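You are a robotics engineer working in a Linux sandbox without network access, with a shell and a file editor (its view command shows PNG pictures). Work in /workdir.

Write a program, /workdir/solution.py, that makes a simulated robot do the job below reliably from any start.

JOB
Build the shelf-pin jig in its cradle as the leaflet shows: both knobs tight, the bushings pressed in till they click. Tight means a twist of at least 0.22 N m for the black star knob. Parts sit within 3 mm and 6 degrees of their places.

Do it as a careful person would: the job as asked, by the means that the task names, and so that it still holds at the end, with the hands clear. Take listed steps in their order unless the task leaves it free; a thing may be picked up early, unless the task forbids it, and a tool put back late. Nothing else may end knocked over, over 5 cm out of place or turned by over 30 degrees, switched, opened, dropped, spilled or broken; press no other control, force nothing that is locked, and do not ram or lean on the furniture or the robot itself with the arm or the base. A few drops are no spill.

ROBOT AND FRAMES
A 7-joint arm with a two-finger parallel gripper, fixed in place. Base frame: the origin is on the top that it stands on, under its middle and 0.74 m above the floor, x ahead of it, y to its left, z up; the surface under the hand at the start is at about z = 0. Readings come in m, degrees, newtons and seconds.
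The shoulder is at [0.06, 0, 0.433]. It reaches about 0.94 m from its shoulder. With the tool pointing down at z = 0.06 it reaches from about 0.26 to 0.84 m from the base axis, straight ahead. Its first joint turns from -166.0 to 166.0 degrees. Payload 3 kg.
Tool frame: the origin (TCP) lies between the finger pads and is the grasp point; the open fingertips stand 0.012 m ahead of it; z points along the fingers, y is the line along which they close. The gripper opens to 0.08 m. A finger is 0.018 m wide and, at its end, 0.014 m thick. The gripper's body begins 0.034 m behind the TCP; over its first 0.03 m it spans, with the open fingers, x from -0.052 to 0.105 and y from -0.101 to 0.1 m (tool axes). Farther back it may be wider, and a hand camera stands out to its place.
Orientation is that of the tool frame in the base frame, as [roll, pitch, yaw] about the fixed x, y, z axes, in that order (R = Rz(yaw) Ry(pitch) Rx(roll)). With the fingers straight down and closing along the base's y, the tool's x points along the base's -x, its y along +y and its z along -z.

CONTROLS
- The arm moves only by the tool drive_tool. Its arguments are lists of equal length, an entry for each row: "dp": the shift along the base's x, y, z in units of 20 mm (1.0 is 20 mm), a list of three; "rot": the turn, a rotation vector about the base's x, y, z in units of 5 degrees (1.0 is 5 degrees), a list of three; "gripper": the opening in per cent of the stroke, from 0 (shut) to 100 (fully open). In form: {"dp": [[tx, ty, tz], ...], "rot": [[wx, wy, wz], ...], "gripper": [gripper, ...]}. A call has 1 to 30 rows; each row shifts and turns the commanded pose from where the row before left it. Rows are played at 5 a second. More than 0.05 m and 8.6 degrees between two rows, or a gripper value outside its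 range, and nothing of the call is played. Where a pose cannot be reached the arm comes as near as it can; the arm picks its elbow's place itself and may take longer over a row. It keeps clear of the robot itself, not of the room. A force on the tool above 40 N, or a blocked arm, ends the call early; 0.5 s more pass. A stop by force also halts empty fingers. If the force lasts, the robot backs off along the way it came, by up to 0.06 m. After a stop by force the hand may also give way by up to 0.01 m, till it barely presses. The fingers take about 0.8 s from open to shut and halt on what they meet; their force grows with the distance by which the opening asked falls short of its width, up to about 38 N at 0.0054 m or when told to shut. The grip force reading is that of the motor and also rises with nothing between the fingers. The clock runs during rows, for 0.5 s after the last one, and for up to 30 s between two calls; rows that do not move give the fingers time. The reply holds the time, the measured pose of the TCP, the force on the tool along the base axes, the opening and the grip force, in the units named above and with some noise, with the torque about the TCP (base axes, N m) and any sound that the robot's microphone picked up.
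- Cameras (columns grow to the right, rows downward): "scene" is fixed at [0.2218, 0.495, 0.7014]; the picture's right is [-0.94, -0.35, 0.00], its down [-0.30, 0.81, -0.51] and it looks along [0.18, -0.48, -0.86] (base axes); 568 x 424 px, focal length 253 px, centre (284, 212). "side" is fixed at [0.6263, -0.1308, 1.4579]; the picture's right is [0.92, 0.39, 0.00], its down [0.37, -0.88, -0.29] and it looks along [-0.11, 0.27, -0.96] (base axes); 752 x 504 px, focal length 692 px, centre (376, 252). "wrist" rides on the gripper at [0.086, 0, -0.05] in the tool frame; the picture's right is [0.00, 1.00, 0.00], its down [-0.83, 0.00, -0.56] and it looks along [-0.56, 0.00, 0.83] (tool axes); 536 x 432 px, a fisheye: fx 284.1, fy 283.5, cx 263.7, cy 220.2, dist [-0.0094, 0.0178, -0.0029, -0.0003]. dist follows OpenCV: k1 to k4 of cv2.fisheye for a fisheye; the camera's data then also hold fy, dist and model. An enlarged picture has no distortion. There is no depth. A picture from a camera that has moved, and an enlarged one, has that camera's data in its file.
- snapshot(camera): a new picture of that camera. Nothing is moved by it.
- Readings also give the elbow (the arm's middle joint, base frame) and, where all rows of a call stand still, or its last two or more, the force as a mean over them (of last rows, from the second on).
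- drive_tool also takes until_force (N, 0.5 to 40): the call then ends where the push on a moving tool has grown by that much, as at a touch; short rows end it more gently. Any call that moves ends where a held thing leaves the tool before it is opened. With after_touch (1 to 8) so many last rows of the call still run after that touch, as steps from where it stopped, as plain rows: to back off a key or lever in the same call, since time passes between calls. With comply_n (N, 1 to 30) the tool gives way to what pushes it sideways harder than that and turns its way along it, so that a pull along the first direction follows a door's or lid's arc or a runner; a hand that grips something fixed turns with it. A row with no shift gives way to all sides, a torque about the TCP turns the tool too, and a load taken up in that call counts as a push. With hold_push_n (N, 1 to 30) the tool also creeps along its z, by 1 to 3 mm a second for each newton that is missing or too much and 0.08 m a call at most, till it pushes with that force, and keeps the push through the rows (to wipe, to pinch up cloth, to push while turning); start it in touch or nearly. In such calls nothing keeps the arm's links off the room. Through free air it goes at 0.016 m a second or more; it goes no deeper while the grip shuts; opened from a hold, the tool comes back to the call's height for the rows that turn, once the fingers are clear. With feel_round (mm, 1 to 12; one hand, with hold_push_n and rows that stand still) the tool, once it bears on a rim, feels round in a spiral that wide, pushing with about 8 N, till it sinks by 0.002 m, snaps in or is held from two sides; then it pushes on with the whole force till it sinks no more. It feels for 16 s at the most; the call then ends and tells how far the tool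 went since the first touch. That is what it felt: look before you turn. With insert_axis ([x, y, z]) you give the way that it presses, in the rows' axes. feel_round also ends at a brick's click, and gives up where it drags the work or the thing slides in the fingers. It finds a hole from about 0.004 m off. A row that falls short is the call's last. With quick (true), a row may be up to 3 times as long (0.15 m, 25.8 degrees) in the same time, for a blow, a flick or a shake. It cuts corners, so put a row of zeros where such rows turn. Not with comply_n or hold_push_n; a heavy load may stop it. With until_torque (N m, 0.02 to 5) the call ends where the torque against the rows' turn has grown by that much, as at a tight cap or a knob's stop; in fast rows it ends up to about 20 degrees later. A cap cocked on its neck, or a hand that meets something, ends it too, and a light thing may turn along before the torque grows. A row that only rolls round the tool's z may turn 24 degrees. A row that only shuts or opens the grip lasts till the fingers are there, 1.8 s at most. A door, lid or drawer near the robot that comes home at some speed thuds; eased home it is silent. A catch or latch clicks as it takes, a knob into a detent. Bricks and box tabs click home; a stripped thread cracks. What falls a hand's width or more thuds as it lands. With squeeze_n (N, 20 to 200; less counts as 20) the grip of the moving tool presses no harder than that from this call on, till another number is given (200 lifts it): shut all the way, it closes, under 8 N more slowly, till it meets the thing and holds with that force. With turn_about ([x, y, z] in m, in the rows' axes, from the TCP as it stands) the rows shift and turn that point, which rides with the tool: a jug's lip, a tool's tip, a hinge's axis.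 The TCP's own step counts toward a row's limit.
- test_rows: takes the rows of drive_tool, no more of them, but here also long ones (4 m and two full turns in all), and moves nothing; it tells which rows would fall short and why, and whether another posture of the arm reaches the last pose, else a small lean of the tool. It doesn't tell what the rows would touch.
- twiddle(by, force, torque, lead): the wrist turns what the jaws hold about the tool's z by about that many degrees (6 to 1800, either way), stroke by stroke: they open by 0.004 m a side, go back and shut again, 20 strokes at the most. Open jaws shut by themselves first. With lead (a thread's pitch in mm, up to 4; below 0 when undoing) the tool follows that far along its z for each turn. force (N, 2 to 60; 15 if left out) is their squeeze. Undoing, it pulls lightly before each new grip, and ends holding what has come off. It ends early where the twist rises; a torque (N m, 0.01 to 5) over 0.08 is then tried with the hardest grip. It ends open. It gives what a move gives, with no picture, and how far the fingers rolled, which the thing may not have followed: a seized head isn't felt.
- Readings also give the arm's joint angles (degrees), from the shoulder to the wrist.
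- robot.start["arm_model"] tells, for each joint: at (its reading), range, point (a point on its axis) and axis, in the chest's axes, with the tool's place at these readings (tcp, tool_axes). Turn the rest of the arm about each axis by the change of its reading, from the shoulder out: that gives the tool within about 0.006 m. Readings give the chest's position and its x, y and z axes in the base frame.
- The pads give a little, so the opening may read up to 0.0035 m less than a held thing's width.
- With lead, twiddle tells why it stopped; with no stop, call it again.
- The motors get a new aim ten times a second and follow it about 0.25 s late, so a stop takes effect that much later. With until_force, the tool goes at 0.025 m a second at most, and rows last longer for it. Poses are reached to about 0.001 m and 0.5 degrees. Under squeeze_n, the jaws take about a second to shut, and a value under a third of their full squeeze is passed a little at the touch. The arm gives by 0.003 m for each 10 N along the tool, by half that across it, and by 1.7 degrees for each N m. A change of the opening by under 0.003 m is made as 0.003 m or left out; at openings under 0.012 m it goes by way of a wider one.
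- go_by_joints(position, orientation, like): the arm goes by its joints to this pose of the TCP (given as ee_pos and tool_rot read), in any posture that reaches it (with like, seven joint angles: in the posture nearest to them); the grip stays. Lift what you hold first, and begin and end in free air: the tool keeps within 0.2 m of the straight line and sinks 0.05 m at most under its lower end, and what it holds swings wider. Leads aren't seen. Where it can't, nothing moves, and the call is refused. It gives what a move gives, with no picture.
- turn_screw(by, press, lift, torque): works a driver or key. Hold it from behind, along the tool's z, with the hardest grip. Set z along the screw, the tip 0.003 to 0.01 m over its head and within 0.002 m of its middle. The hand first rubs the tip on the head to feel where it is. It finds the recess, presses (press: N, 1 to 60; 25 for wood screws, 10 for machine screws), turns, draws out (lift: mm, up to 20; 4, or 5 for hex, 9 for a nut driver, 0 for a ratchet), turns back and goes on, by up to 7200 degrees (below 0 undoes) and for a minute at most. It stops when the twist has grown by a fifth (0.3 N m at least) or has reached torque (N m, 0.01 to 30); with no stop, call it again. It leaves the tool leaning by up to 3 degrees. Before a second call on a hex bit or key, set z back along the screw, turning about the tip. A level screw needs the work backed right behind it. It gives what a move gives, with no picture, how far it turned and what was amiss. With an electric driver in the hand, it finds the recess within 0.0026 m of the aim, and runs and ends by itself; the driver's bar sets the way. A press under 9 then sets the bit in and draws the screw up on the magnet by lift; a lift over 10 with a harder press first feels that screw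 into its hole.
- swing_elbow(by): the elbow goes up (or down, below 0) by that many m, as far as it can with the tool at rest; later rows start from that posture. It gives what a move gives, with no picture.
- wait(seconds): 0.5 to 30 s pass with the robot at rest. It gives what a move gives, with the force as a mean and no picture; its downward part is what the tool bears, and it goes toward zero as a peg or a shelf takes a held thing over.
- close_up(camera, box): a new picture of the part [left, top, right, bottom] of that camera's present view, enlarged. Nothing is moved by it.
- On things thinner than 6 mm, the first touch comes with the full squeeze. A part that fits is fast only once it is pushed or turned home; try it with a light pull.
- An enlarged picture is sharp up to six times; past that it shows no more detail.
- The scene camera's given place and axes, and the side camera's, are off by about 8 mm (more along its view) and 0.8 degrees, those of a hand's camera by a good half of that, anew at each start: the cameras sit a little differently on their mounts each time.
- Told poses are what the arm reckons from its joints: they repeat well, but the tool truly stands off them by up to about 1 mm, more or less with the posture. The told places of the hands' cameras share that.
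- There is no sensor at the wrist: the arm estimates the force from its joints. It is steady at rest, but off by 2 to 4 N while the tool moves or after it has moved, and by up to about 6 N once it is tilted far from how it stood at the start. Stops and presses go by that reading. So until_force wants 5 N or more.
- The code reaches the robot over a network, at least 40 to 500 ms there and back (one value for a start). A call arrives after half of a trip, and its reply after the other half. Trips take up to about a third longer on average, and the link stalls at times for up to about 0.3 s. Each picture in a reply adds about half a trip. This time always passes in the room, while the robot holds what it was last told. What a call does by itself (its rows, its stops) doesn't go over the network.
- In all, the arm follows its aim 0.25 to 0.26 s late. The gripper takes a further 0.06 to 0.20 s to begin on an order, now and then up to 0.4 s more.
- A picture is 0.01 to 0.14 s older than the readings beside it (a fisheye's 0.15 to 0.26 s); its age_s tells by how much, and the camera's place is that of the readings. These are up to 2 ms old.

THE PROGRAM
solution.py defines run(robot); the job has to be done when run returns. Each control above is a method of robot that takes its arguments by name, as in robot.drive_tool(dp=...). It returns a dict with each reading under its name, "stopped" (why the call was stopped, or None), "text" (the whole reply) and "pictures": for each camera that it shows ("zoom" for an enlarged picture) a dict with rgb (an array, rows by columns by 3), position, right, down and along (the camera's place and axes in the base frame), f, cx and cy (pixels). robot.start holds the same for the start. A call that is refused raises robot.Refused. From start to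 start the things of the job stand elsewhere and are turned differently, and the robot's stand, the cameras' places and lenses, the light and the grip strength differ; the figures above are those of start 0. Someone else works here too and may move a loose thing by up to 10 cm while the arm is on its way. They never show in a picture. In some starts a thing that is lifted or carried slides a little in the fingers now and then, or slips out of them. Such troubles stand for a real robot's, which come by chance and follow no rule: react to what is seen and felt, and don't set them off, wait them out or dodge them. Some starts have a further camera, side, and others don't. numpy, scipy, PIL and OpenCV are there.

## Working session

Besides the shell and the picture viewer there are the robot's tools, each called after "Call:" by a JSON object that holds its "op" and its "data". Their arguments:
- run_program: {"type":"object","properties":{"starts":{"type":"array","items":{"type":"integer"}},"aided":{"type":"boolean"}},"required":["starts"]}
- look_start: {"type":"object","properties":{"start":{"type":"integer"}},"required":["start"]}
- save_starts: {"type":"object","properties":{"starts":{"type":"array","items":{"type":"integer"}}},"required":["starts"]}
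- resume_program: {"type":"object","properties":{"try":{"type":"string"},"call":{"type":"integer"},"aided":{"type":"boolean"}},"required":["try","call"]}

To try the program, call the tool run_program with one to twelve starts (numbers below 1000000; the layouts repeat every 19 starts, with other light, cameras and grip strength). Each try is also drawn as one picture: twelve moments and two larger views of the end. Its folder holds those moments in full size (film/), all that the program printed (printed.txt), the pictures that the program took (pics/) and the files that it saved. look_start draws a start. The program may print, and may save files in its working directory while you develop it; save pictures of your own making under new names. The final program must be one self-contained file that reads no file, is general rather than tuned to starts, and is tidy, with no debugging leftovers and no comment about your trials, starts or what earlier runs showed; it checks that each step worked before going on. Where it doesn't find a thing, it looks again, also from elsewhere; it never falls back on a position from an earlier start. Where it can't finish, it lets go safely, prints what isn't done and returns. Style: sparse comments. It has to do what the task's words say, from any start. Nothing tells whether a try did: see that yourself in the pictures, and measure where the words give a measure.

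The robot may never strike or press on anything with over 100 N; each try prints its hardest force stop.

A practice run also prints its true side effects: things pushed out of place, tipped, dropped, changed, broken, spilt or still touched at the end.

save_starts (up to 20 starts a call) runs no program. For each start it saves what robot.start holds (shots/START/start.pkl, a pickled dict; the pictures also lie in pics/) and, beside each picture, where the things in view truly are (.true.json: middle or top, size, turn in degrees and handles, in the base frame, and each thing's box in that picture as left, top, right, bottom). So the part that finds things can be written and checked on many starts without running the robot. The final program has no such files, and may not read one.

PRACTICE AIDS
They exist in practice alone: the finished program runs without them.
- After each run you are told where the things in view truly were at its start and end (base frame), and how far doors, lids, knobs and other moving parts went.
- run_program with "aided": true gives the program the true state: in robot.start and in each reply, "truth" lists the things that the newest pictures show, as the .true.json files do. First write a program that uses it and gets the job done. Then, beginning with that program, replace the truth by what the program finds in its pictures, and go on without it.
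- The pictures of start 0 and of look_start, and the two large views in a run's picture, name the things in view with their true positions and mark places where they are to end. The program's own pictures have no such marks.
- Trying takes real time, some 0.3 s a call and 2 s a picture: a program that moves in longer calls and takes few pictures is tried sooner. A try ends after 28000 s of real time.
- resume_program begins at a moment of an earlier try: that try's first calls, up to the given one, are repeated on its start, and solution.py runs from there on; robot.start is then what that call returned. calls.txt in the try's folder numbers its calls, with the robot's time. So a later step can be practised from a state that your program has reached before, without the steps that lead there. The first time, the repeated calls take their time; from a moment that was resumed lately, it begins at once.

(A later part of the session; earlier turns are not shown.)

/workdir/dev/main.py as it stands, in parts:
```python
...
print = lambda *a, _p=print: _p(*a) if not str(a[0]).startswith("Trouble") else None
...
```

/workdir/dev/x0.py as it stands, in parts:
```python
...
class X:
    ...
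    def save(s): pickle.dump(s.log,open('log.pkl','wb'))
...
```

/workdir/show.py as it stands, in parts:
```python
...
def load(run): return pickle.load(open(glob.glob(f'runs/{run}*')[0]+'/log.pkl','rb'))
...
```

```bash
cd /workdir; ls runs/034_start47 | head -8; ls runs/034_start47/film; cat src/d_shapes.py; python3 - <<'E'
import json,glob
for f in glob.glob('shots/6/pics/*side*.true.json')+glob.glob('shots/6/pics/*scene*.true.json'):
    d=json.load(open(f))
    for t in (d if isinstance(d,list) else d.get('things',[])):
        if 'fence' in str(t): print(t)
    break
E
```

```text
calls.txt
film
film.png
log.txt
moves.txt
pics
printed.txt
solution.py
00_0s.png
01_53s.png
02_76s.png
03_137s.png
04_227s.png
05_315s.png
06_396s.png
07_550s.png
08_767s.png
09_996s.png
10_1106s.png
11_1261s.png
# ---------------------------------------------------------------- the things' shapes (mm)

class Shape:
    """The solid as boxes and upright cylinders (x, y, radius, z0, z1), and the edges to look for.

    marks are its pieces that could be taken for a small part, and lies the turns that leave its
    footprint much the same. A loose part is held at grip_height, which then is grip_depth ahead of the TCP."""
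    name = ""
    boxes = ()
    cylinders = ()
    fixed_edges = None
    marks = None
    lies = [np.eye(3)]

    def __init__(self):
        self.rounds = np.reshape(self.cylinders, (-1, 5)) * MM
        hulls = [*self.boxes, *([[x - r, y - r, z0], [x + r, y + r, z1]] for x, y, r, z0, z1 in self.rounds)]
        self.bounds = np.array([np.min(hulls, (0, 1)), np.max(hulls, (0, 1))])
        rims = [circle(r, z, ANY, x, y, 16).point for x, y, r, *ends in self.cylinders for z in ends]
        self.points = np.concatenate([skin(box, 12)[:, :3] for box in self.boxes] + rims)
        self.marks = [self.points] if self.marks is None else self.marks
        self.balls = np.c_[self.points, np.zeros(len(self.points))]

    def edges(self, camera):
        return self.fixed_edges

    def distance(self, points):
        beyond = [np.maximum(low - points, points - high) for low, high in self.boxes]
        x, y, z = np.moveaxis(points, -1, 0)
        beyond += [np.stack([np.hypot(x - cx, y - cy) - r, np.maximum(z0 - z, z - z1)], -1)
                   for cx, cy, r, z0, z1 in self.rounds]
        return np.min([norm(np.maximum(b, 0)) + np.minimum(b.max(-1), 0) for b in beyond], 0)

    def contains(self, points, margin=0.0):
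        inside = np.zeros(points.shape[:-1], bool)
        for box in self.boxes:
            inside |= in_box(points, box, margin)
        x, y, z = np.moveaxis(points, -1, 0)
        for cx, cy, radius, z0, z1 in self.rounds:
            inside |= (np.hypot(x - cx, y - cy) < radius + margin) & (z > z0 - margin) & (z < z1 + margin)
        return inside

    def hides(self, points, camera):
        steps = SIGHT_STEPS.reshape((-1,) + (1,) * points.ndim)
        return self.contains(points + steps * unit(camera - points), -0.3 * MM).any(0)

    def visible(self, camera):
        edges = self.edges(camera)
        return select(edges, ~self.hides(edges.point, camera))


SIGHT_STEPS = np.geomspace(0.8, 45, 14) * MM


class Cradle(Shape):
    name = "cradle"
    boxes = [box_mm(-170, 170, -50, 50, 0, 12)] + [
        box_mm(s * x0, s * x1, *rest) for s in (-1, 1) for x0, x1, *rest in
        [(102.2, 132.2, -34.7, -8.7, 12, 38), (110, 158.3, -4.2, 7.3, 12, 23.3),
         (110, 158.3, 30.4, 41.9, 12, 23.3), (140.5, 158.3, -4.2, 41.9, 12, 23.3)]]
    screws = [circle(3.7, 12.2, BLUISH, x, -36, 20) for x in (-155, 0, 155)]
    marks = [screw.point for screw in screws]
    lies = [about(2, yaw) for yaw in (0, 180)]
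    fixed_edges = join(
        [rectangle(-170, 170, -50, 50, 12, BRIGHT)]
        + screws
        + [rectangle(x - 15, x + 15, -34.7, -8.7, 37.8, BRIGHT) for x in (-117.2, 117.2)])


class Board(Shape):
    marks = ()

    def __init__(self, name, x, y, z):
        self.name, self.boxes = name, [box_mm(-x / 2, x / 2, -y / 2, y / 2, 0, z)]
        self.fixed_edges = rectangle(-x / 2, x / 2, -y / 2, y / 2, z, BRIGHT, 6)
        super().__init__()


class Rest(Shape):
    name, marks = "plate rest", ()
    boxes = [box_mm(-78, 78, -7, 7, 0, 12), box_mm(-78, -62, -40, 40, 0, 12), box_mm(62, 78, -40, 40, 0, 12)]
    half = np.array([(62, -7), (62, -40), (78, -40), (78, 40), (62, 40), (62, 7)])
    fixed_edges = outline(np.r_[half, -half], 12, BRIGHT)


class Leaflet(Shape):
    """An easel; its origin is the middle of its front foot."""
    name, marks = "leaflet", ()
    boxes = [box_mm(-210, 210, 0, 193, 0, 265)]
    slope = np.array([0, 152, 263])
    face = unit(np.cross([1, 0, 0], slope))
    fixed_edges = join([segment([-210, 0, 0], [210, 0, 0], -slope, BRIGHT, 8),
                        segment([-210, 0, 0], slope + [-210, 0, 0], [-1, 0, 0], BRIGHT, 8),
                        segment([210, 0, 0], slope + [210, 0, 0], [1, 0, 0], BRIGHT, 8)])

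    def distance(self, points):
        return np.maximum(super().distance(points), points @ self.face) - 4 * MM

    def contains(self, points, margin=0.0):
        return super().contains(points, margin) & (points @ self.face < margin)

    def hides(self, points, camera):
        return np.zeros(points.shape[:-1], bool)

    def covers(self, points, camera):
        """Whether the sight lines to the points pass through the easel."""
        share = (camera @ self.face) / ((camera - points) @ self.face + 1e-12)
        crossing = camera + (points - camera) * share[..., None]
        return (share > 0) & (share < 1) & in_box(crossing, self.bounds, 0.012) | in_box(points, self.bounds, 0.008)


class Fence(Shape):
    name = "fence"
    width, turning_width, grip_height, grip_depth = 22 * MM, 8 * MM, 5 * MM, 1.5 * MM
    studs = (-118, 118)
    boxes = [box_mm(-140, 140, -11, 11, -13, 13)]
    cylinders = [(x, 0, 4, 13, 39) for x in studs]
    marks = [np.r_[circle(5, 13, ANY, x).point, circle(5, 40, ANY, x).point] for x in studs]
    lies = [about(0, roll) for roll in (0, 90, -90)]
    top = rectangle(-140, 140, -11, 11, 12.5, BRIGHT)
    side = rectangle(-140, 140, -13, 13, 10.5, BRIGHT)
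    fixed_edges = join(circle(radius, z, ANY, x, 0, 16) for x in studs for radius, z in ((3, 40.3), (4, 38.9)))

    def edges(self, camera):
        face = self.top
        if camera[2] < 0.6 * abs(camera[1]):
            face = Edges(*(column @ about(0, 90 * np.sign(camera[1])) for column in self.side[:3]), self.side.tint)
        elif camera[2] < 80 * MM:  # In the hand's shade it may be darker than what is behind it.
            face = face._replace(tint=0 * face.tint)
        return join([face, self.fixed_edges] + [flanks(4, *side, camera, x, spacing=2) for x in self.studs
                                                for side in ((14, 26, BLUISH), (26, 39, ANY))])


class Plate(Shape):
    name = "guide plate"
    width, turning_width, grip_height, grip_depth = 58 * MM, 58 * MM, 0.0, 7 * MM
    stud_holes = [(-118, 18), (118, 18)]
    bushing_holes = [(x, -17) for x in (-80, -48, -16, 16, 48)]
    pin_hole = (80, -17)
    boxes = [box_mm(-140, 140, -29, 29, -6, 6)]
    lies = [about(2, yaw) @ about(0, roll) for roll in (0, 180) for yaw in (0, 180)]
    rim = rectangle(-140, 140, -29, 29, 0, BLUISH, 8)
    face_marks = ([rectangle(-62, 62, 11, 17, 6, ANY).point, circle(8.5, 6, ANY, *pin_hole).point]
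                  + [circle(3, 6, ANY, *hole).point for hole in stud_holes + bushing_holes])
    fixed_edges = join([circle(10.4, 6.1, REDDISH, *pin_hole, 24), circle(4.45, 6.1, -REDDISH, *pin_hole, 12),
                        circle(3.5, -5.8, DARK, *pin_hole, 20)]
                       + [circle(6.2, z, DARK, *hole, 20) for hole in bushing_holes for z in (5.8, -5.8)]
                       + [circle(4.5, z, DARK, *hole, 16) for hole in stud_holes for z in (5.2, -5.2)])

    def edges(self, camera):
        facing = np.sign(np.sum(self.rim.out * (camera - self.rim.point), 1))
        return join([self.fixed_edges, self.rim._replace(point=self.rim.point - np.outer(facing, UP) * 5.8 * MM)])


class Turned(Shape):
    """A round part; its rims, sides and corners hold the arguments of circle, flanks and corner.

    Within standing_pitches, the hand clears the table as it stands the part up."""
    rims = sides = corners = ()
    spins = (0,)
    standing_pitches = (-30, 48)

    def __init__(self):
        self.cylinders = self.cylinders or [(0, 0, radius, z0, z1) for radius, z0, z1, _ in self.sides]
        self.circles = [circle(*rim) for rim in self.rims]
        super().__init__()

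    def edges(self, camera):
        return join(self.circles + [flanks(*side, camera, spacing=1.5) for side in self.sides]
                    + [corner(*rim, camera) for rim in self.corners])


class Washer(Turned):
    name = "washer"
    rims = [(11, 2.5, ANY), (11, -2.5, ANY), (5.05, 3, ANY)]
    sides = [(11, -3, 3, BLUISH)]
    width, grip_height, grip_depth = 22 * MM, 0.0, 7.5 * MM


class Bushing(Turned):
    name = "bushing"
    rims = [(9, 11, ANY), (9.85, 10.15, ANY), (4.45, 11, ANY), (3.2, 9.4, DARK), (9.8, 0.4, ANY), (5.95, -9.3, ANY),
            (4.42, -11, ANY), (3.2, -11, ANY)]
    sides = [(9.9, 0.5, 10, ANY), (6, -9.3, 0, ANY)]
    width, grip_height, grip_depth = 20 * MM, 5.5 * MM, 8 * MM
    cylinders = [(0, 0, 10, 0, 10), (0, 0, 9, 9, 11), (0, 0, 6, -9.5, 1), (0, 0, 4.6, -11, -9)]

    def contains(self, points, margin=0.0):
        countersink = norm(points[..., :2]) < points[..., 2] - 6.5 * MM
        return super().contains(points, margin) & ~countersink


class Pin(Turned):
    name = "index pin"
    width, grip_height, grip_depth = 16 * MM, 6 * MM, 2.5 * MM
    standing_pitches = (-37, 55)
    sides = [(7.95, 14.5, 16.5, REDDISH), (6.8, 0, 12, REDDISH), (8, -5, -2.2, REDDISH), (3.1, -16, -5, ANY)]
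    corners = [(1.75, -17.7, -90, -42, ANY), (3.1, -16.05, -42, 0, ANY), (7.93, -5.05, -90, 0, REDDISH),
               (8, -2.2, 0, 31, REDDISH), (7.9, 14.6, -31, 0, REDDISH), (7.9, 16.4, 0, 22, REDDISH),
               (7.4, 17.5, 22, 66, REDDISH), (6.6, 17.9, 66, 90, REDDISH)]
    cylinders = [(0, 0, 8, 14, 16.8), (0, 0, 6.8, -5, 18), (0, 0, 8, -5, -1.8), (0, 0, 3.1, -16.4, -4),
                 (0, 0, 1.7, -18, -16)]


class Knob(Turned):
    name = "knob"
    width, grip_height, grip_depth = 35 * MM, 5 * MM, 5.5 * MM
    rims = [(6, 10.6, BRASSY), (4.3, 10.6, -BRASSY), (5.95, -10.5, BRASSY), (4.3, -10.5, -BRASSY)]
    sides = [(9.5, -10, -1.5, SOOTY)]
    corners = [(9.35, -10.6, -90, 0, SOOTY)]
    cylinders = [(0, 0, 18, -1.6, 11), (0, 0, 9.5, -11, 0)]
    spins = range(0, 72, 12)

    @staticmethod
    def lobe(degrees):
        return 15.45 + 2.7 * np.cos(np.radians(5 * degrees))

    def __init__(self):
        super().__init__()
        degrees = np.arange(360.0)
        self.rim = heading(degrees) * self.lobe(degrees)[:, None]
        self.along = unit(np.roll(self.rim, -1, 0) - np.roll(self.rim, 1, 0))
        self.out = np.cross(self.along, UP)

    def edges(self, camera):
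        facing = np.sum(self.out * (camera / MM - self.rim), 1) > 0
        edges = [segment(self.rim[k], self.rim[k] + 10 * UP, self.out[k], SOOTY, 2)
                 for k in np.flatnonzero(facing != np.roll(facing, 1)) if self.lobe(k) > 15]
        for z, face in ((10.7, UP), (-1.4, -UP)):
            star = edge_set((self.rim - 0.3 * self.out + z * UP) * MM, self.along, unit(self.out + face), SOOTY)
            edges.append(select(star, np.flatnonzero(facing != ((camera - 5 * MM) @ face > 0))[::4]))
        return join([super().edges(camera), *edges])

    def contains(self, points, margin=0.0):
        x, y, z = np.moveaxis(points, -1, 0) / MM
        margin = margin / MM
        radius = np.where(z > -1.6 - margin, self.lobe(bearing((x, y))), 9.5)
        return (np.hypot(x, y) < radius + margin) & (abs(z) < 10.8 + margin)


CRADLE, REST, LEAFLET, FENCE, PLATE = Cradle(), Rest(), Leaflet(), Fence(), Plate()
BUSHING_HOLDER, KNOB_HOLDER = Board("bushing holder", 180, 130, 18), Board("knob holder", 260, 80, 18)
WASHER, BUSHING, PIN, KNOB = Washer(), Bushing(), Pin(), Knob()


{'name': 'studded maple fence', 'centre': [0.406, 0.627, 0.027], 'size': [0.28, 0.022, 0.053], 'yaw': 85.0, 'tilt': 0, 'foot_top_z': [0.0, 0.053], 'box': [228, 136, 377, 193]}
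```

```bash
cd /workdir; python3 - <<'E'
from PIL import Image
a=Image.open('runs/034_start47/film.png'); print(a.size)
b=Image.open('runs/034_start45/film.png')
w,h=a.size
m=Image.new('RGB',(w,2*int(h*0.42)))
m.paste(a.crop((0,h-int(h*0.42),w,h)),(0,0)); m.paste(b.crop((0,h-int(h*0.42),w,h)),(0,int(h*0.42)))
m.save('m1.png'); print(m.size)
E
ls pics | head -20
```

```text
(1280, 1000)
(1280, 840)
```

View /workdir/m1.png

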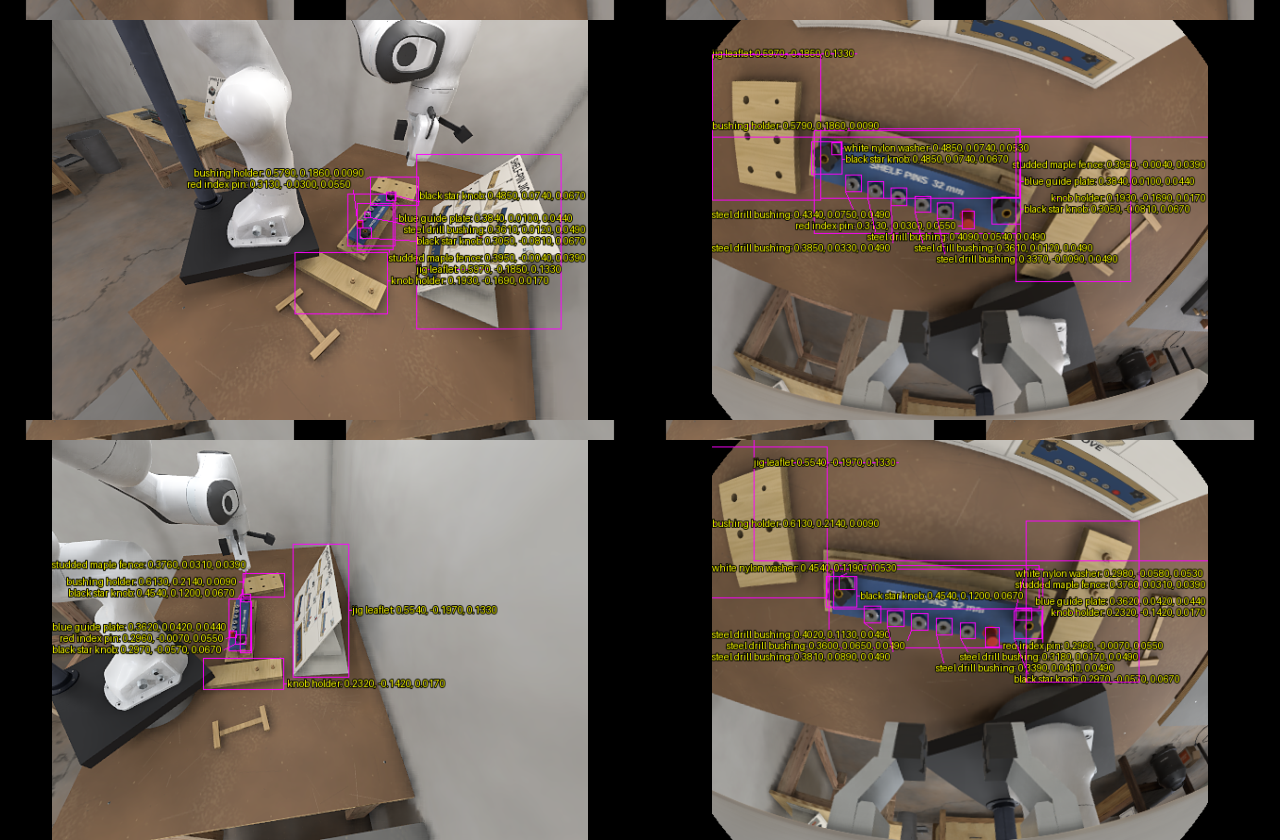

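```bash
cd /workdir; cat dev/lg.sh; sed -n 1,60p runs/034_start47/log.txt | grep -v "^\[c[0-9]* [0-9]*s v[0-9]*\]   " | cut -c1-210 | sed -n 8,42p
```

```text
#!/bin/bash
# lg.sh run from to [width] [file]
awk -v a=$2 -v b=$3 '{n=substr($1,3)+0} n>=a && n<=b' /workdir/runs/$1/${5:-log}.txt | grep -v "gone\|noticed" | sed 's/; the commanded pose[^[]*//; s/stopped in row/row/; s/drive_tool //; s/  */ /g' | cut -c1-${4:-170}
[c60 83s v20] bushing holder [578.52 186.02   0.  ] yaw 136.50 tilt 0.0 score 0.94
[c60 83s v20] knob holder [ 192.87 -169.01    0.  ] yaw 131.82 tilt 0.0 score 0.93
[c60 83s v20] fence [438.   -46.35  13.18] yaw 45.38 tilt 0.1 score 0.76
[c60 83s v20] guide plate [  76.05 -265.97   18.27] yaw -64.04 tilt 0.6 score 0.75
[c60 83s v20] plate rest [  76.51 -266.19    0.  ] yaw 116.01 tilt 0.0 score 0.68
[c60 83s v20] noticed [knob [ 214.71 -102.55   15.  ] yaw 0.00 tilt 0.0; knob [269.56  23.3   15.  ] yaw 0.00 tilt 0.0; washer [ 252.4  -248.02   15.  ] yaw 0.00 tilt 0.0; washer [ 214.62 -206.2    15.  ] yaw 0
[c60 83s v20] DONE finding the parts
[c74 126s v24] grasp knob [ 216.67 -102.35   10.97] yaw 79.91 tilt 0.4 tool [ 220.33 -100.6    20.73] yaw 25.91 tilt 168.0@-154 [  -8.    27.9  -27.   160.1 -115.6   -2.1 -123.1]
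[c76 127s v25] last look [ 216.46 -102.39   11.05] yaw 79.74 tilt 0.4 score 0.64
[c79 133s v25] gripped 33.3 [-1.85 -0.16 10.36] yaw -54.70 tilt 167.7@178
[c84 139s v26] in hand [-0.77 -1.22  8.97] yaw -54.60 tilt 168.2@-178 score 0.63 [-0.2  -0.01 -0.98] 33.3
[c85 139s v26] REFUSED go_by_joints it found no way there; nothing moved [  45.  -12.  -67.  148.  -89.   25. -147.] [ 0.52 -0.17  0.32]
[c89 152s v26] REFUSED go_by_joints it found no way there; nothing moved [  47.  -57.  -62.  140.  -49.   80. -193.] [ 0.43 -0.18  0.42]
[c91 152s v26] REFUSED go_by_joints it found no way there; nothing moved [  68.    0.  -92.  135.  -83.   16. -142.] [ 0.59 -0.21  0.38]
[c95 161s v26] REFUSED go_by_joints it found no way there; nothing moved [  73.  -37.  -91.  136.  -48.   55. -190.] [ 0.52 -0.16  0.3 ]
[c97 161s v26] REFUSED go_by_joints it found no way there; nothing moved [  68.    1.  -90.  116.  -79.   24. -137.] [ 0.68 -0.25  0.56]
[c101 172s v26] REFUSED go_by_joints it found no way there; nothing moved [  83.  -42.  -89.  111.  -44.   75. -187.] [ 0.59 -0.21  0.42]
[c102 172s v26] TROUBLE there is no room for the hand
[c102 172s v26] TROUBLE there is no room for the hand
[c102 172s v26] TROUBLE there is no room for the hand
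[c102 172s v26] TROUBLE there is no room for the hand
[c102 172s v26] TROUBLE there is no room for the hand
[c102 172s v26] TROUBLE there is no room for the hand
[c102 172s v26] TROUBLE there is no room for the hand
[c102 172s v26] TROUBLE there is no room for the hand
[c107 210s v26] park [440.   380.    19.69] yaw -30.00 tilt 168.0@150 [438.34 382.36  11.08] yaw 24.08 tilt 0.5
[c124 229s v31] located fence [438.2  -46.49  13.27] yaw 45.42 tilt 0.1 score 0.83
[c128 237s v31] grasp fence [438.2  -46.49  13.27] yaw 45.42 tilt 0.1 tool [430.   -55.24  21.75] yaw -134.58 tilt 168.1@136 [-23.4  27.1  10.8 147.7   4.7  16.  -63.3]
[c130 238s v32] last look [438.28 -46.79  13.15] yaw 45.41 tilt 0.1 score 0.70
[c133 244s v32] gripped 21.8 [-10.64  -1.75   9.66] yaw 179.96 tilt 168.3@89
[c137 248s v33] in hand [-10.63   0.03  11.58] yaw -180.00 tilt 179.7 score 0.71 [ 0.  0. -1.] 21.8
[c139 252s v33] bring [403.98   2.76  45.57] yaw 41.06 tilt 179.7 [  -7.9   21.5   -1.3  158.8  -41.7   -0.7 -188.2]
[c142 254s v34] in hand [-10.64  -0.    12.08] yaw -180.00 tilt 180.0 score 0.77 [-0.  0. -1.] 21.8
[c156 268s v38] located fence [395.56  -4.34  25.34] yaw -139.09 tilt 0.5 score 0.78
[c156 268s v38] seated [ 0.43 -0.21  0.4 ] yaw -0.15 tilt 0.5
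```

```bash
cd /workdir; cat src/f_arm.py src/h_handling.py | head -c 29500
```

```text
# ---------------------------------------------------------------- moving

class Arm:
    """The robot's controls, and ways for it that keep clear of the scene."""

    def __init__(self, robot, scene):
        self.robot, self.scene = robot, scene
        self.load, self.dropped, self.clicks = None, None, 0
        self.read(robot.start)
        self.opening = self.width
        self.eye = Eye(robot.snapshot(camera="wrist")["pictures"]["wrist"], self.pose)

    def read(self, reply):
        axes = Rotation.from_euler("xyz", reply["tool_rot"], degrees=True).as_matrix()
        self.pose = Pose(axes, np.array(reply["ee_pos"], float))
        self.joints = np.array(reply["joint angles"], float)
        self.width, self.stopped = reply["gripper_width"], reply.get("stopped") or ""
        self.twist = reply["wrist_torque"][2]
        self.clicks += any(sound in line for line in reply.get("text", "").splitlines()
                           for sound in ("snap", "click") if line.startswith("heard"))
        if self.load and (self.width < EMPTY or "left the tool" in self.stopped):
            lost, self.load = self.carried()[0], None
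            self.dropped = self.scene.add(lost.shape, level(*lost.pose.p[:2], 15 * MM, lost.pose.yaw), [lost.shape] * 9)
            raise Trouble(f"the {lost.shape.name} slipped out of the fingers")

    def rows(self, way):
        legs = list(zip([self.pose, *way], way))
        return dict(dp=[((b.p - a.p) / 0.02).tolist() for a, b in legs],
                    rot=[(np.degrees(turn_of(b.R @ a.R.T)) / 5).tolist() for a, b in legs],
                    gripper=[min(100.0, float(100 * self.opening / STROKE))] * len(legs))

    def follow(self, way, **options):
        """Passes through the poses, five a second; tells whether nothing stopped it."""
        for first in range(0, len(way), 30):
            self.read(self.robot.drive_tool(**self.rows(way[first:first + 30]), **options))
            if self.stopped:
                return False
        return True

    def straight(self, goal, speed, rest=0):
        twist = np.degrees(norm(turn_of(goal.R @ self.pose.R.T)))
        count = int(np.clip(np.ceil(max(5 * norm(goal.p - self.pose.p) / speed, twist / 7)), 1, 30 - rest))
        return [between(self.pose, goal, min(1.0, (k + 1) / count)) for k in range(count + rest)]

    def move(self, goal, speed=0.12, rest=1, **options):
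        return self.follow(self.straight(goal, speed, rest), **options)

    def stay(self, rows=1, **options):
        self.move(self.pose, rest=rows - 1, **options)

    def can_follow(self, way):
        step = len(way) // 30 + 1
        return "fall short" not in self.robot.test_rows(**self.rows(way[(len(way) - 1) % step::step]))["text"]

    def grip(self, opening):
        self.opening = min(opening, STROKE)
        self.stay()

    def snapshot(self):
        picture = self.robot.snapshot(camera="wrist")["pictures"]["wrist"]
        return View(picture, self.eye, self.eye.note(picture, self.pose), self.width)

    def preview(self, tool):
        return View(self.eye.lens, self.eye, tool @ self.eye.told_mount, self.width)

    def close_up(self, points, margin):
        """An enlarged picture of the points and the margin round them."""
        lens = self.preview(self.pose)
        pixels = lens.project(np.reshape(points, (-1, 1, 3)) + margin * np.r_[lens.camera.R.T, -lens.camera.R.T])
        low, high = pixels.min((0, 1)), pixels.max((0, 1))
        size = np.array([lens.width, lens.height])
        half = np.clip((high - low) / 2, 30, size / 2)
        middle = np.clip((low + high) / 2, half, size - half)
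        box = [int(v) for v in np.r_[middle - half, middle + half]]
        picture = self.robot.close_up(camera="wrist", box=box)["pictures"]["zoom"]
        return View(picture, self.eye, self.eye.note(picture, self.pose), self.width)

    def body(self):
        """The hand and what it holds, in the tool's frame."""
        return np.r_[hand(self.width), self.load.balls] if self.load else hand(self.width)

    def carried(self):
        return [Thing(self.load.shape, self.pose @ self.load.pose)] if self.load else []

    def least_gap(self, body, way, ignore=()):
        """The clearance along straight legs through the given poses."""
        poses = [between(a, b, share) for a, b in zip(way, way[1:])
                 for share in np.linspace(0, 1, int(norm(b.p - a.p) / 0.012) + 2)]
        return min(self.scene.clearance(placed(body, pose), ignore, 10 * MM) for pose in poses)

    def withdraw(self):
        """Goes from among the things into free air."""
        body, start = self.body(), self.pose
        if self.scene.room(placed(body, start)) > 22 * MM:
            return
        ways = [(k + height * 10, [start, start.moved(back * 0.04), start.moved(back * 0.04).lifted(height)])
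                for k, back in enumerate((UP, -start.axis) if self.load else (-start.axis, UP))
                for height in (0.03, 0.07, 0.12)]
        for rise, reach, way in itertools.product((0.03, 0.015), (0.04, 0.08, 0.13), heading(np.arange(0, 360, 45))):
            aside = start.lifted(rise).moved(way * reach)
            ways.append((3 + 10 * reach - 30 * rise, [start, start.lifted(rise), aside, aside.lifted(0.12)]))

        def surcharge(way):
            if self.posture(way[-1]) is None:
                return None
            gap = self.least_gap(body, [between(*way[:2], 0.3), *way[1:]])
            return max(0, 6 - gap / MM) + max(0, 38 - self.scene.room(placed(body, way[-1])) / MM) / 5

        way = next(cheapest(ways, surcharge), ways[0][1])
        for before, pose in zip(way, way[1:]):
            if not self.move(pose, 0.06 if before is start else 0.12, rest=0):
                raise Trouble("the hand is caught")

    def links_room(self, joints):
        links = forward(joints)[1]
        from_pole = norm(links[:, :2] / MM - POLE[:2]) - links[:, 3] / MM - POLE[2]
        return min(self.scene.room(links[:4], [self.scene.stand]), self.scene.room(links[4:]),
                   from_pole.min() * MM - 10 * MM, links[:, 0].min() + 0.22)

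    def posture(self, tool, near=None, pull=0.003):
        """The easiest joint angles that reach the pose with the links clear, or None."""
        options = postures(tool)
        cost = strain(options) + pull * norm(options - (self.joints if near is None else near))
        for joints in options[np.argsort(cost)][:60:3]:
            if self.links_room(joints) > 5 * MM:
                return joints
        return None

    def posture_along(self, way):
        """Joint angles for the way's first pose from which the arm gets through all of it, or None."""
        options = postures(way[0], 12)
        for first in options[np.argsort(strain(options))][:8]:
            joints = first
            for tool in way:
                before, joints = joints, self.posture(tool, joints, 0.3)
                if joints is None or abs(joints - before).max() > 35:
                    break
            else:
                return first
        return None

    def route(self, goal):
        """Joint angles to pass through on a clear way to the goal's, or None."""
        body = self.body()

        def room(joints):
            return min(self.scene.room(placed(body, forward(joints)[0])), self.links_room(joints) + 15 * MM)

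        def clear(a, b):
            least = min(room(a), room(b))
            need = min(25 * MM, least - 0.3 * abs(least)) - 0.5 * MM
            steps = np.linspace(a, b, int(abs(b - a).sum() / 7) + 3)[1:-1]
            return all(room(joints) >= need for joints in (*steps[2::4], *steps))

        def vias(joints):
            for reach, height in itertools.product((0.62, 0.5), (0.14, 0.2, 0.3, 0.42, 0.55)):
                via = self.overhead(joints, height, reach)
                yield via if via is not None and room(via) > 30 * MM and clear(joints, via) else None

        if clear(self.joints, goal):
            return [goal]
        ends = [self.joints], [goal]
        for pair in zip(vias(self.joints), vias(goal)):
            for side, via in enumerate(pair):
                for other in () if via is None else ends[1 - side]:
                    if clear(via, other):
                        way = [other, via] if side else [via, other]
                        return [stop for stop in way if stop is not self.joints and stop is not goal] + [goal]
                ends[side].extend([via] * (via is not None))
        return None

    def overhead(self, joints, height, reach=0.62):
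        """A posture near the given one with the hand at that height, out in the open."""
        tool = forward(joints)[0]
        out = (tool.p - SHOULDER) * [1, 1, 0]
        place = SHOULDER * [1, 1, 0] + unit(out) * np.clip(norm(out), 0.82 - reach + height / 2, reach) + UP * height
        return self.posture(Pose(swing(tool.axis, -UP) @ tool.R, place), joints, 0.1)

    def go_by_joints(self, tool, like):
        """One leg of a way, by rows if the robot won't go by its joints; tells whether it went."""
        angles = Rotation.from_matrix(tool.R).as_euler("xyz", degrees=True)
        try:
            self.read(self.robot.go_by_joints(position=tool.p.tolist(), orientation=angles.tolist(), like=like.tolist()))
        except self.robot.Refused:
            steps = np.linspace(self.joints, like, int(abs(like - self.joints) @ [2, 2, 2, 2, 1, 1, 1] / 6) + 3)
            way = [forward(joints)[0] for joints in steps[1:-1]] + [tool]
            if not self.can_follow(way):
                return False
            self.follow(way)
        return True

    def travel(self, tool, joints=None):
        """Goes to the pose through free air; tells whether it could."""
        self.withdraw()
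        joints = self.posture(tool) if joints is None else joints
        way = None if joints is None else self.route(joints)
        for stop in way or ():
            legs = int(abs(stop - self.joints)[:6].max() / 55) + 1
            for like in np.linspace(self.joints, stop, legs + 1)[1:]:
                before = self.pose
                if not self.go_by_joints(tool if np.allclose(like, joints) else forward(like)[0], like):
                    return False
                if self.stopped:
                    self.stay(4)
                    self.back_off(before)
        return bool(way)

    def back_off(self, before):
        """After a bump: goes back a little and keeps out of that place."""
        bump = self.pose
        self.move(between(bump, before, min(1.0, 0.08 / (norm(before.p - bump.p) + 1e-6))), 0.05)
        self.scene.add(Board("bump", 60, 60, 100), level(*(bump.p + unit(bump.p - before.p) * 0.1)))
        raise Trouble("the arm met something on its way")

    def look_at(self, point, distance, yaws=range(0, 360, 30), slants=(0, 15, 30, 45), ignore=()):
        """Brings the camera to that distance from the point, with a free sight of it."""
        mount, body, options = self.eye.mount, self.body(), []
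        sight = mount.R @ unit([0, -0.1, 1])
        for yaw, slant in itertools.product(yaws, slants):
            axes = tool_axes(yaw, angle(sight, UP) - slant)
            tool = Pose(axes, point - axes @ (mount.p + sight * distance))
            joints = self.posture(tool) if self.scene.room(placed(body, tool)) > 25 * MM else None
            if joints is not None:
                cost = strain(joints) + abs(joints - self.joints).max() / 60 + abs(slant - slants[0]) / 8
                options.append((cost, tool, joints))
        around = point + 25 * MM * heading(np.arange(0, 360, 90))
        ignore = [*ignore, *(thing for thing in self.scene.things if thing.shape.bounds[1, 2] < 45 * MM)]
        for _, tool, joints in by_cost(options):
            if not self.scene.hides(tool(mount.p), around, ignore).any() and self.travel(tool, joints):
                self.stay()
                return True
        return False


# ---------------------------------------------------------------- taking and putting

def ready(load):
    """Whether a part is held so that it can be built in."""
    return angle(load.pose.axis, -UP) < (10 if isinstance(load.shape, Turned) else 4)


def squared(shape, held, width):
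    """A part's pose in the tool's frame once the pads have closed on it to that width."""
    side, height = (held.axis, shape.grip_height) if isinstance(shape, Turned) else (held.R[:, 1], 0)

    def misfit(aim):
        across = shape.points @ (swing(side, aim) @ held.R)[1]
        return abs(np.ptp(across) - width - 1.5 * MM) / MM + angle(side, aim) / 10

    axes = swing(side, min((side + 1e-6) * [[0, 1, 0], [1, 0, 1]], key=misfit)) @ held.R
    return Pose(axes, (held(UP * height) - axes[:, 2] * height) * [1, 0, 1])


def as_it_lies(pose):
    """A bar's pose with the side that is up counted as its top."""
    return min((pose.turned(about(0, roll)) for roll in range(0, 360, 90)), key=lambda turned: turned.tilt)


def fallen(shape, pose):
    return shape in (FENCE, PLATE) and pose.tilt > 45 and as_it_lies(pose).tilt < 3


def round_grasps(thing):
    """Ways (cost, tool pose) to take a small part; those that let it be set upright come first."""
    shape, pose = thing.shape, thing.pose
    point = pose(UP * shape.grip_height)
    first = bearing(pose.axis) if 10 < pose.tilt < 170 else pose.yaw
    for yaw, pitch in itertools.product(first + np.arange(0, 360, 9), (*either_way(12, 22), -29, 32, 40, 47, 52)):
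        axes = tool_axes(yaw, pitch)
        held = axes.T @ pose.R
        if shape is PIN and abs(held[1, 2]) > 0.35:
            continue
        needed = np.degrees(np.arctan2(held[0, 2], -held[2, 2]))
        reached = np.clip(needed, *shape.standing_pitches)
        cost = (abs(needed - reached) / (1 if shape is PIN else 3) + (abs(pitch) + abs(reached)) / 25 + abs(held[1, 2]) * 25
                + 3 * (not ready(Thing(shape, Pose(held, point)))))
        if shape is KNOB:
            cost += 0.5 * abs(np.sin(np.radians(5 * bearing(held[1]))))
        for rise, aside, across in itertools.product((0, 1.5, 3, 5, 6.5, 8), either_way(3), either_way(4.5)):
            x, y, z = np.array([aside, across, shape.grip_depth / MM]) - axes[2] * rise
            if abs(x) < 7.2 and -5 < z < 11.1:
                yield cost + rise / 4 + abs(aside) / 3 + abs(across), Pose(axes, point - axes @ [x, y, z] * MM)


def bar_grasps(thing):
    """Ways (cost, tool pose) to take the fence or the plate across its width."""
    shape, pose = thing.shape, as_it_lies(thing.pose)
    for yaw, along, pitch, lean, rise in itertools.product(
            (0, 180), either_way(12, 25, 40, 60), (*either_way(12, 25), 38), either_way(8, 12, 16, 21), (0, 2, -3, -6)):
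        axes = pose.R @ tool_axes(yaw, pitch, lean)
        point = pose([along * MM, 0, shape.grip_height + rise * MM])
        loss = rise + shape.width / MM / 2 * np.tan(np.radians(abs(lean)))
        cost = abs(along) / 12 + abs(pitch) / 8 + abs(lean) / 3 + 3 * bool(pitch or lean) + abs(loss) / 2
        if loss < 6.5:
            yield cost, Pose(axes, point - axes[:, 2] * shape.grip_depth)


def rolling_ways(pose):
    """Ways for the tool that roll the fence, which lies on its side, up by a stud."""
    ground = level(*pose.p[:2], pose.p[2] - 11 * MM, bearing(pose.axis))
    for y, pitch in itertools.product(FENCE.studs, (44, 36)):
        grasp = Pose(tool_axes(0, pitch), np.array([48, 0, 17]) * MM)
        yield [(ground @ level(-13 * MM, y * MM, 0)).turned(about(1, -roll)) @ grasp
               for roll in np.linspace(0, pitch + 35, 25)]


def tumbling_ways(pose):
    """Ways for the tool that stand the upturned plate on end and lay it down on its other face.

    On the way down, the plate pivots between the pads."""
    for yaw, pitch in itertools.product((0, 180), (40, 28)):
        ground, way = level(*pose.p, pose.yaw + yaw), []
        for rise in range(0, 181, 3):
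            foot = np.array([np.interp(rise, [0, 90], [-138, 138]), 0, np.interp(rise, [90, 110], [2.5, 1])])
            axes = tool_axes(0, np.interp(rise, [0, 114, 170], [pitch, pitch - 114, 0]))
            way.append(ground @ Pose(axes, (foot + about(1, -rise) @ [262, 0, 0]) * MM - axes @ [-4 * MM, 0, 7 * MM]))
        yield way


class Handler:
    """Takes parts, puts them down, and brings them over their places."""

    def __init__(self, arm, lookout):
        self.arm, self.lookout, self.scene = arm, lookout, arm.scene
        self.setbacks, self.dice = 0, np.random.default_rng(0)

    def whim(self):
        """A cost that varies the choices once a step keeps failing."""
        return self.dice.random() * max(0, self.setbacks - 1)

    def approach(self, options, body, ignore=(), height=0.065):
        """Goes to hover over the best of the options (cost, tool pose), and returns that pose."""
        arm, scene = self.arm, self.scene

        def hover(tool):
            return tool.moved((UP if arm.load else -tool.axis) * height)

        def surcharge(tool):
            balls = placed(body, tool)
            if scene.clearance(balls, ignore, 2 * MM) < 0.8 * MM or np.min(balls[:, 2] - balls[:, 3]) < 0.8 * MM:
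                return None
            joints = arm.posture(tool)
            if joints is None or arm.posture(hover(tool), joints, 1) is None:
                return None
            gap = arm.least_gap(body, [hover(tool), tool], ignore) / MM
            return None if gap < 0.8 else 6 / gap + strain(joints) / 2 + abs(joints - arm.joints).max() / 200

        for tool in itertools.islice(cheapest([(cost + self.whim(), tool) for cost, tool in options], surcharge), 12):
            if (arm.travel(hover(tool), arm.posture(hover(tool), arm.posture(tool), 1))
                    and arm.can_follow(arm.straight(tool, 0.2))):
                return tool
        raise NoRoom("there is no room for the hand")

    def reach_round(self, thing):
        """Brings the open fingers round the part."""
        arm, shape = self.arm, thing.shape
        small = isinstance(shape, Turned)
        arm.withdraw()
        arm.grip(shape.width + (12 if small and thing.pose.tilt < 10 else 16) * MM)
        tool = self.approach((round_grasps if small else bar_grasps)(thing), hand(arm.opening, shape.width), [thing])
        LOG("grasp", thing, "tool", tool, arm.joints)
        arm.stay()
        view = arm.close_up(thing.pose.p, 35 * MM) if small else arm.snapshot()
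        found = fit(shape, thing.pose, [view], [4, 2, 1], [3, 3, 0.3, 0, 0, 1])
        LOG("last look", found)
        if found.score < 0.36:
            self.lookout.notice(arm.snapshot())
            raise Trouble(f"the {shape.name} is not where it was")
        tool = found.pose @ thing.pose.inverse() @ tool
        thing.pose = found.pose
        self.close_in(tool)

    def close_in(self, tool):
        arm = self.arm
        if arm.move(tool.moved(-20 * MM * tool.axis), 0.025, rest=0, until_force=9):
            arm.move(tool, 0.012, until_force=7)
        if norm(arm.pose.p - tool.p) > 3 * MM:
            raise Trouble("the fingers did not get round the part")

    def take(self, thing):
        """Picks the part up; where the hand has no room, it only draws it to a better place."""
        arm, shape = self.arm, thing.shape
        try:
            self.reach_round(thing)
        except NoRoom:
            self.drag(thing)
            return
        opening = arm.opening
        held = arm.pose.inverse() @ thing.pose
        arm.grip(0)
        LOG("gripped", arm.width / MM, held)
        if not EMPTY < arm.width < shape.width + 8 * MM:
            arm.grip(opening)
            raise Trouble(f"the fingers missed the {shape.name}")
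        self.scene.forget(thing)
        arm.load = Thing(shape, squared(shape, held, arm.width))
        arm.withdraw()
        self.check_hold()

    def check_hold(self):
        """Sees how the part lies in the fingers now."""
        arm, shape = self.arm, self.arm.load.shape
        arm.stay()
        small = isinstance(shape, Turned)
        view = arm.close_up(arm.pose(UP * 8 * MM), 28 * MM) if small else arm.snapshot()
        view.told = arm.eye.told_mount
        before, guesses = arm.load.pose, []

        def weighed(found):
            pushed_in = max(0, (before.p - found.pose.p)[2] / MM - 2)
            return Fit(found.pose, found.score - angle(found.pose.axis, before.axis) / 300 - pushed_in / 30)

        for pitch, slide in itertools.product(either_way(6, 13, 25) if small else either_way(4), (0, 4, 8)):
            start = Pose(about(1, pitch), UP * slide * MM) @ before
            slack = [2, 1, 2, 1, 4, 8] if small else [2, 0.2, 2, 0.7, 4, 0]
            guesses.append(weighed(fit(shape, start, [view], [4, 2, 1], slack, view_slack=0)))
        slack = [1, 1, 1, 0.25, 4, 4] if small else [1, 0.2, 1, 0.25, 4, 0]
        found = weighed(fit(shape, best_of(guesses).pose, [view], [1, 0.7, 0.5], slack, view_slack=0))
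        LOG("in hand", found, found.pose.axis, arm.width / MM)
        if found.score > 0.3:
            arm.load.pose = found.pose

    def release(self, by=10 * MM):
        """Opens the fingers; the part is part of the scene again."""
        arm = self.arm
        thing = self.scene.add(arm.load.shape, arm.pose @ arm.load.pose)
        arm.load = None
        arm.grip(arm.width + by)
        return thing

    def stance(self):
        """The tool's pose over the origin that sets the held part down most nearly upright."""
        load, body, options = self.arm.load, hand(self.arm.width, self.arm.width + 12 * MM), []
        for pitch, lean in itertools.product(range(-42, 63), range(-21, 22, 3)):
            tool = Pose(tool_axes(0, pitch, lean), np.zeros(3))
            part_low, hand_low = (np.min(balls[:, :3] @ tool.R[2] - balls[:, 3]) for balls in (load.balls, body))
            fall = max(0, part_low - hand_low + 1.5 * MM)
            part = tool @ load.pose if isinstance(load.shape, Turned) else as_it_lies(tool @ load.pose)
            cost = part.tilt / 3 + fall / MM / 2 + abs(pitch) / 60 + abs(lean) / 10
            options.append((cost, tool.lifted(fall - part_low)))
        return by_cost(options)[0][1]

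    def awkwardness(self, spot, ignore=()):
        """How far a place on the table is from easy reach, and how crowded."""
        free = self.scene.clearance(np.array([[*spot[:2], 0.01, 0], [*spot[:2], 0.15, 0.08]]), ignore, 0.13)
        return 8 * abs(norm(spot) - 0.52) + 200 * max(0, norm(spot) - 0.75) - 50 * free

    def drag(self, thing):
        """Draws a part that can't be gripped to a handier place, under the shut fingertips."""
        arm, scene, balls, body = self.arm, self.scene, thing.balls, hand(0)

        def hindrance(step):
            swept = np.concatenate([balls + [*step[:2] * share, 4 * MM, 0] for share in (0.3, 0.6, 1)])
            return (self.awkwardness(thing.pose.p + step, [thing, *scene.all(REST)])
                    - scene.clearance(swept, [thing], 2 * MM) / MM)

        def free_shifts(tool):
            return [(cost, shift) for cost, shift in shifts if cost < shifts[0][0] + 1
                    and scene.clearance(placed(body, tool.moved(shift)), [thing], 3 * MM) > 2 * MM]

        shifts, options = by_cost((hindrance(shift), shift) for shift in 35 * MM * heading(np.arange(0, 360, 15))), []
        for x, y in itertools.product(either_way(40, 80), either_way(18)):
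            if x == y == 0 or not isinstance(thing.shape, Turned) and thing.shape.contains(np.array([x, y, 0]) * MM):
                point = thing.pose([x * MM, y * MM, 0])
                point[2] = balls[norm(balls[:, :2] - point[:2]) < 20 * MM, 2].max()
                for yaw, pitch in itertools.product(range(0, 360, 15), (0, -25, 20, 33, 45)):
                    axes = tool_axes(yaw, pitch)
                    tool = Pose(axes, point - axes @ [-9 * np.sign(pitch), 0, 12] * MM)
                    options += [(5 * cost + (abs(x) + abs(y) + abs(pitch)) / 20, tool) for cost, _ in free_shifts(tool)[:1]]
        arm.grip(0)
        tool = self.approach(options, body, [thing])
        shift = free_shifts(tool)[0][1]
        LOG("drag", thing, shift / MM, tool, arm.joints)
        arm.move(tool.moved(-8 * MM * tool.axis), 0.025, until_force=9)
        arm.move(tool.moved(8 * MM * tool.axis), 0.005, until_force=6)
        arm.move(arm.pose.moved(shift), 0.012, hold_push_n=8, insert_axis=[0, 0, -1])
        thing.pose = thing.pose.moved(shift / 2)

    def park(self):
        """Sets the held part down on a free, handy piece of the table."""
        arm, scene, stance = self.arm, self.scene, self.stance()
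        body = np.r_[hand(arm.width, arm.width + 12 * MM), placed(arm.load.balls, Pose(np.eye(3), stance.R[2] * MM))]
        options = []
        for spot in self.lookout.spots(0.1) * [1, 1, 0]:
            cost = self.awkwardness(spot)
            for yaw in range(0, 360, 30) if 0.33 < norm(spot) < 0.72 and cost < -1 else ():
                tool = level(*spot, yaw) @ stance
                part = placed(arm.load.balls, tool)
                if scene.on_table(part[:, :3], 0.04).all():
                    options.append((cost + 2 * norm(spot - arm.pose.p) - 200 * scene.clearance(part), tool))
        if fallen(arm.load.shape, stance @ arm.load.pose):
            roomy = ((cost, tool) for cost, tool in by_cost(options)[:1200:3]
                     if any(self.turning_ways(Thing(arm.load.shape, tool @ arm.load.pose), 14 * MM)))
            options = list(itertools.islice(roomy, 6)) or options
        tool = self.approach(options, body)
        LOG("park", tool, tool @ arm.load.pose)
        arm.stay()
        self.lookout.notice(arm.snapshot())
        if scene.clearance(placed(body, tool)) < 3 * MM:
            raise Trouble("the place for setting down is taken")
        arm.move(tool.lifted(0.04), rest=0)
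        if arm.move(tool.lifted(8 * MM), 0.02, rest=0, until_force=8):
            arm.move(tool.lifted(-1 * MM), 0.006, until_force=6)
        thing = self.release(12 * MM)
        arm.withdraw()
        return thing

    def turning_ways(self, thing, gap=6 * MM):
        """Yields the clear ways that turn the fallen fence or plate right side up, each with its first posture."""
        body = hand(thing.shape.turning_width, thing.shape.turning_width + 16 * MM)
        for way in (rolling_ways if thing.shape is FENCE else tumbling_ways)(thing.pose):
            way = [way[0].moved(-0.06 * way[0].axis), *way]
            if all(self.scene.clearance(placed(body, tool), [thing]) > gap for tool in way):
                joints = self.arm.posture_along(way)
                if joints is not None:
                    yield way, joints

    def turn_up(self, thing):
        """Turns the fallen part where it lies; tells whether there was room."""
        arm, width = self.arm, thing.shape.turning_width
        arm.withdraw()
        arm.grip(width + 16 * MM)
        for (hover, grasp, *way), joints in self.turning_ways(thing):
            if arm.travel(hover, joints) and arm.can_follow([grasp, *way]):
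                LOG("turn up", grasp, arm.joints)
                self.close_in(grasp)
                arm.grip(0)
                LOG("gripped", arm.width / MM)
                if abs(arm.width - width) < 4 * MM:
                    arm.follow(way)
                arm.grip(width + 16 * MM)
                return True
        return False

    def choose(self, shape):
        """A part of that shape, freshly looked at."""
        if not isinstance(shape, Turned):
            return self.lookout.locate(shape)[0]

        def promise(thing):
            return (-4 * thing.chance(shape) - 3 * self.scene.on_plate(thing) + (thing.pose.tilt > 10)
                    + norm(thing.pose.p - self.arm.pose.p) + self.whim())

        for _ in range(12):
            if not self.lookout.candidates(shape):
                self.lookout.search(shape)
            point = min(self.lookout.candidates(shape), key=promise).pose.p
            self.lookout.inspect(point)
            near = [thing for thing in self.lookout.candidates(shape)
                    if not thing.guesses and norm(thing.pose.p - point) < 0.06]
            if near:
                return min(near, key=promise)
        raise Trouble(f"no {shape.name} was found")

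    def fetch(self, shape):
        """Ends holding such a part, ready to be built in."""
        arm = self.arm
        for _ in range(6):
            if arm.load and not (arm.load.shape is shape and ready(arm.load)):
                self.park()
            if not arm.load:
                thing = self.choose(shape)
                if not (fallen(shape, thing.pose) and self.turn_up(thing)):
                    self.take(thing)
            if arm.load and ready(arm.load):
                return
        raise Trouble(f"the {shape.name} could not be set upright")
```

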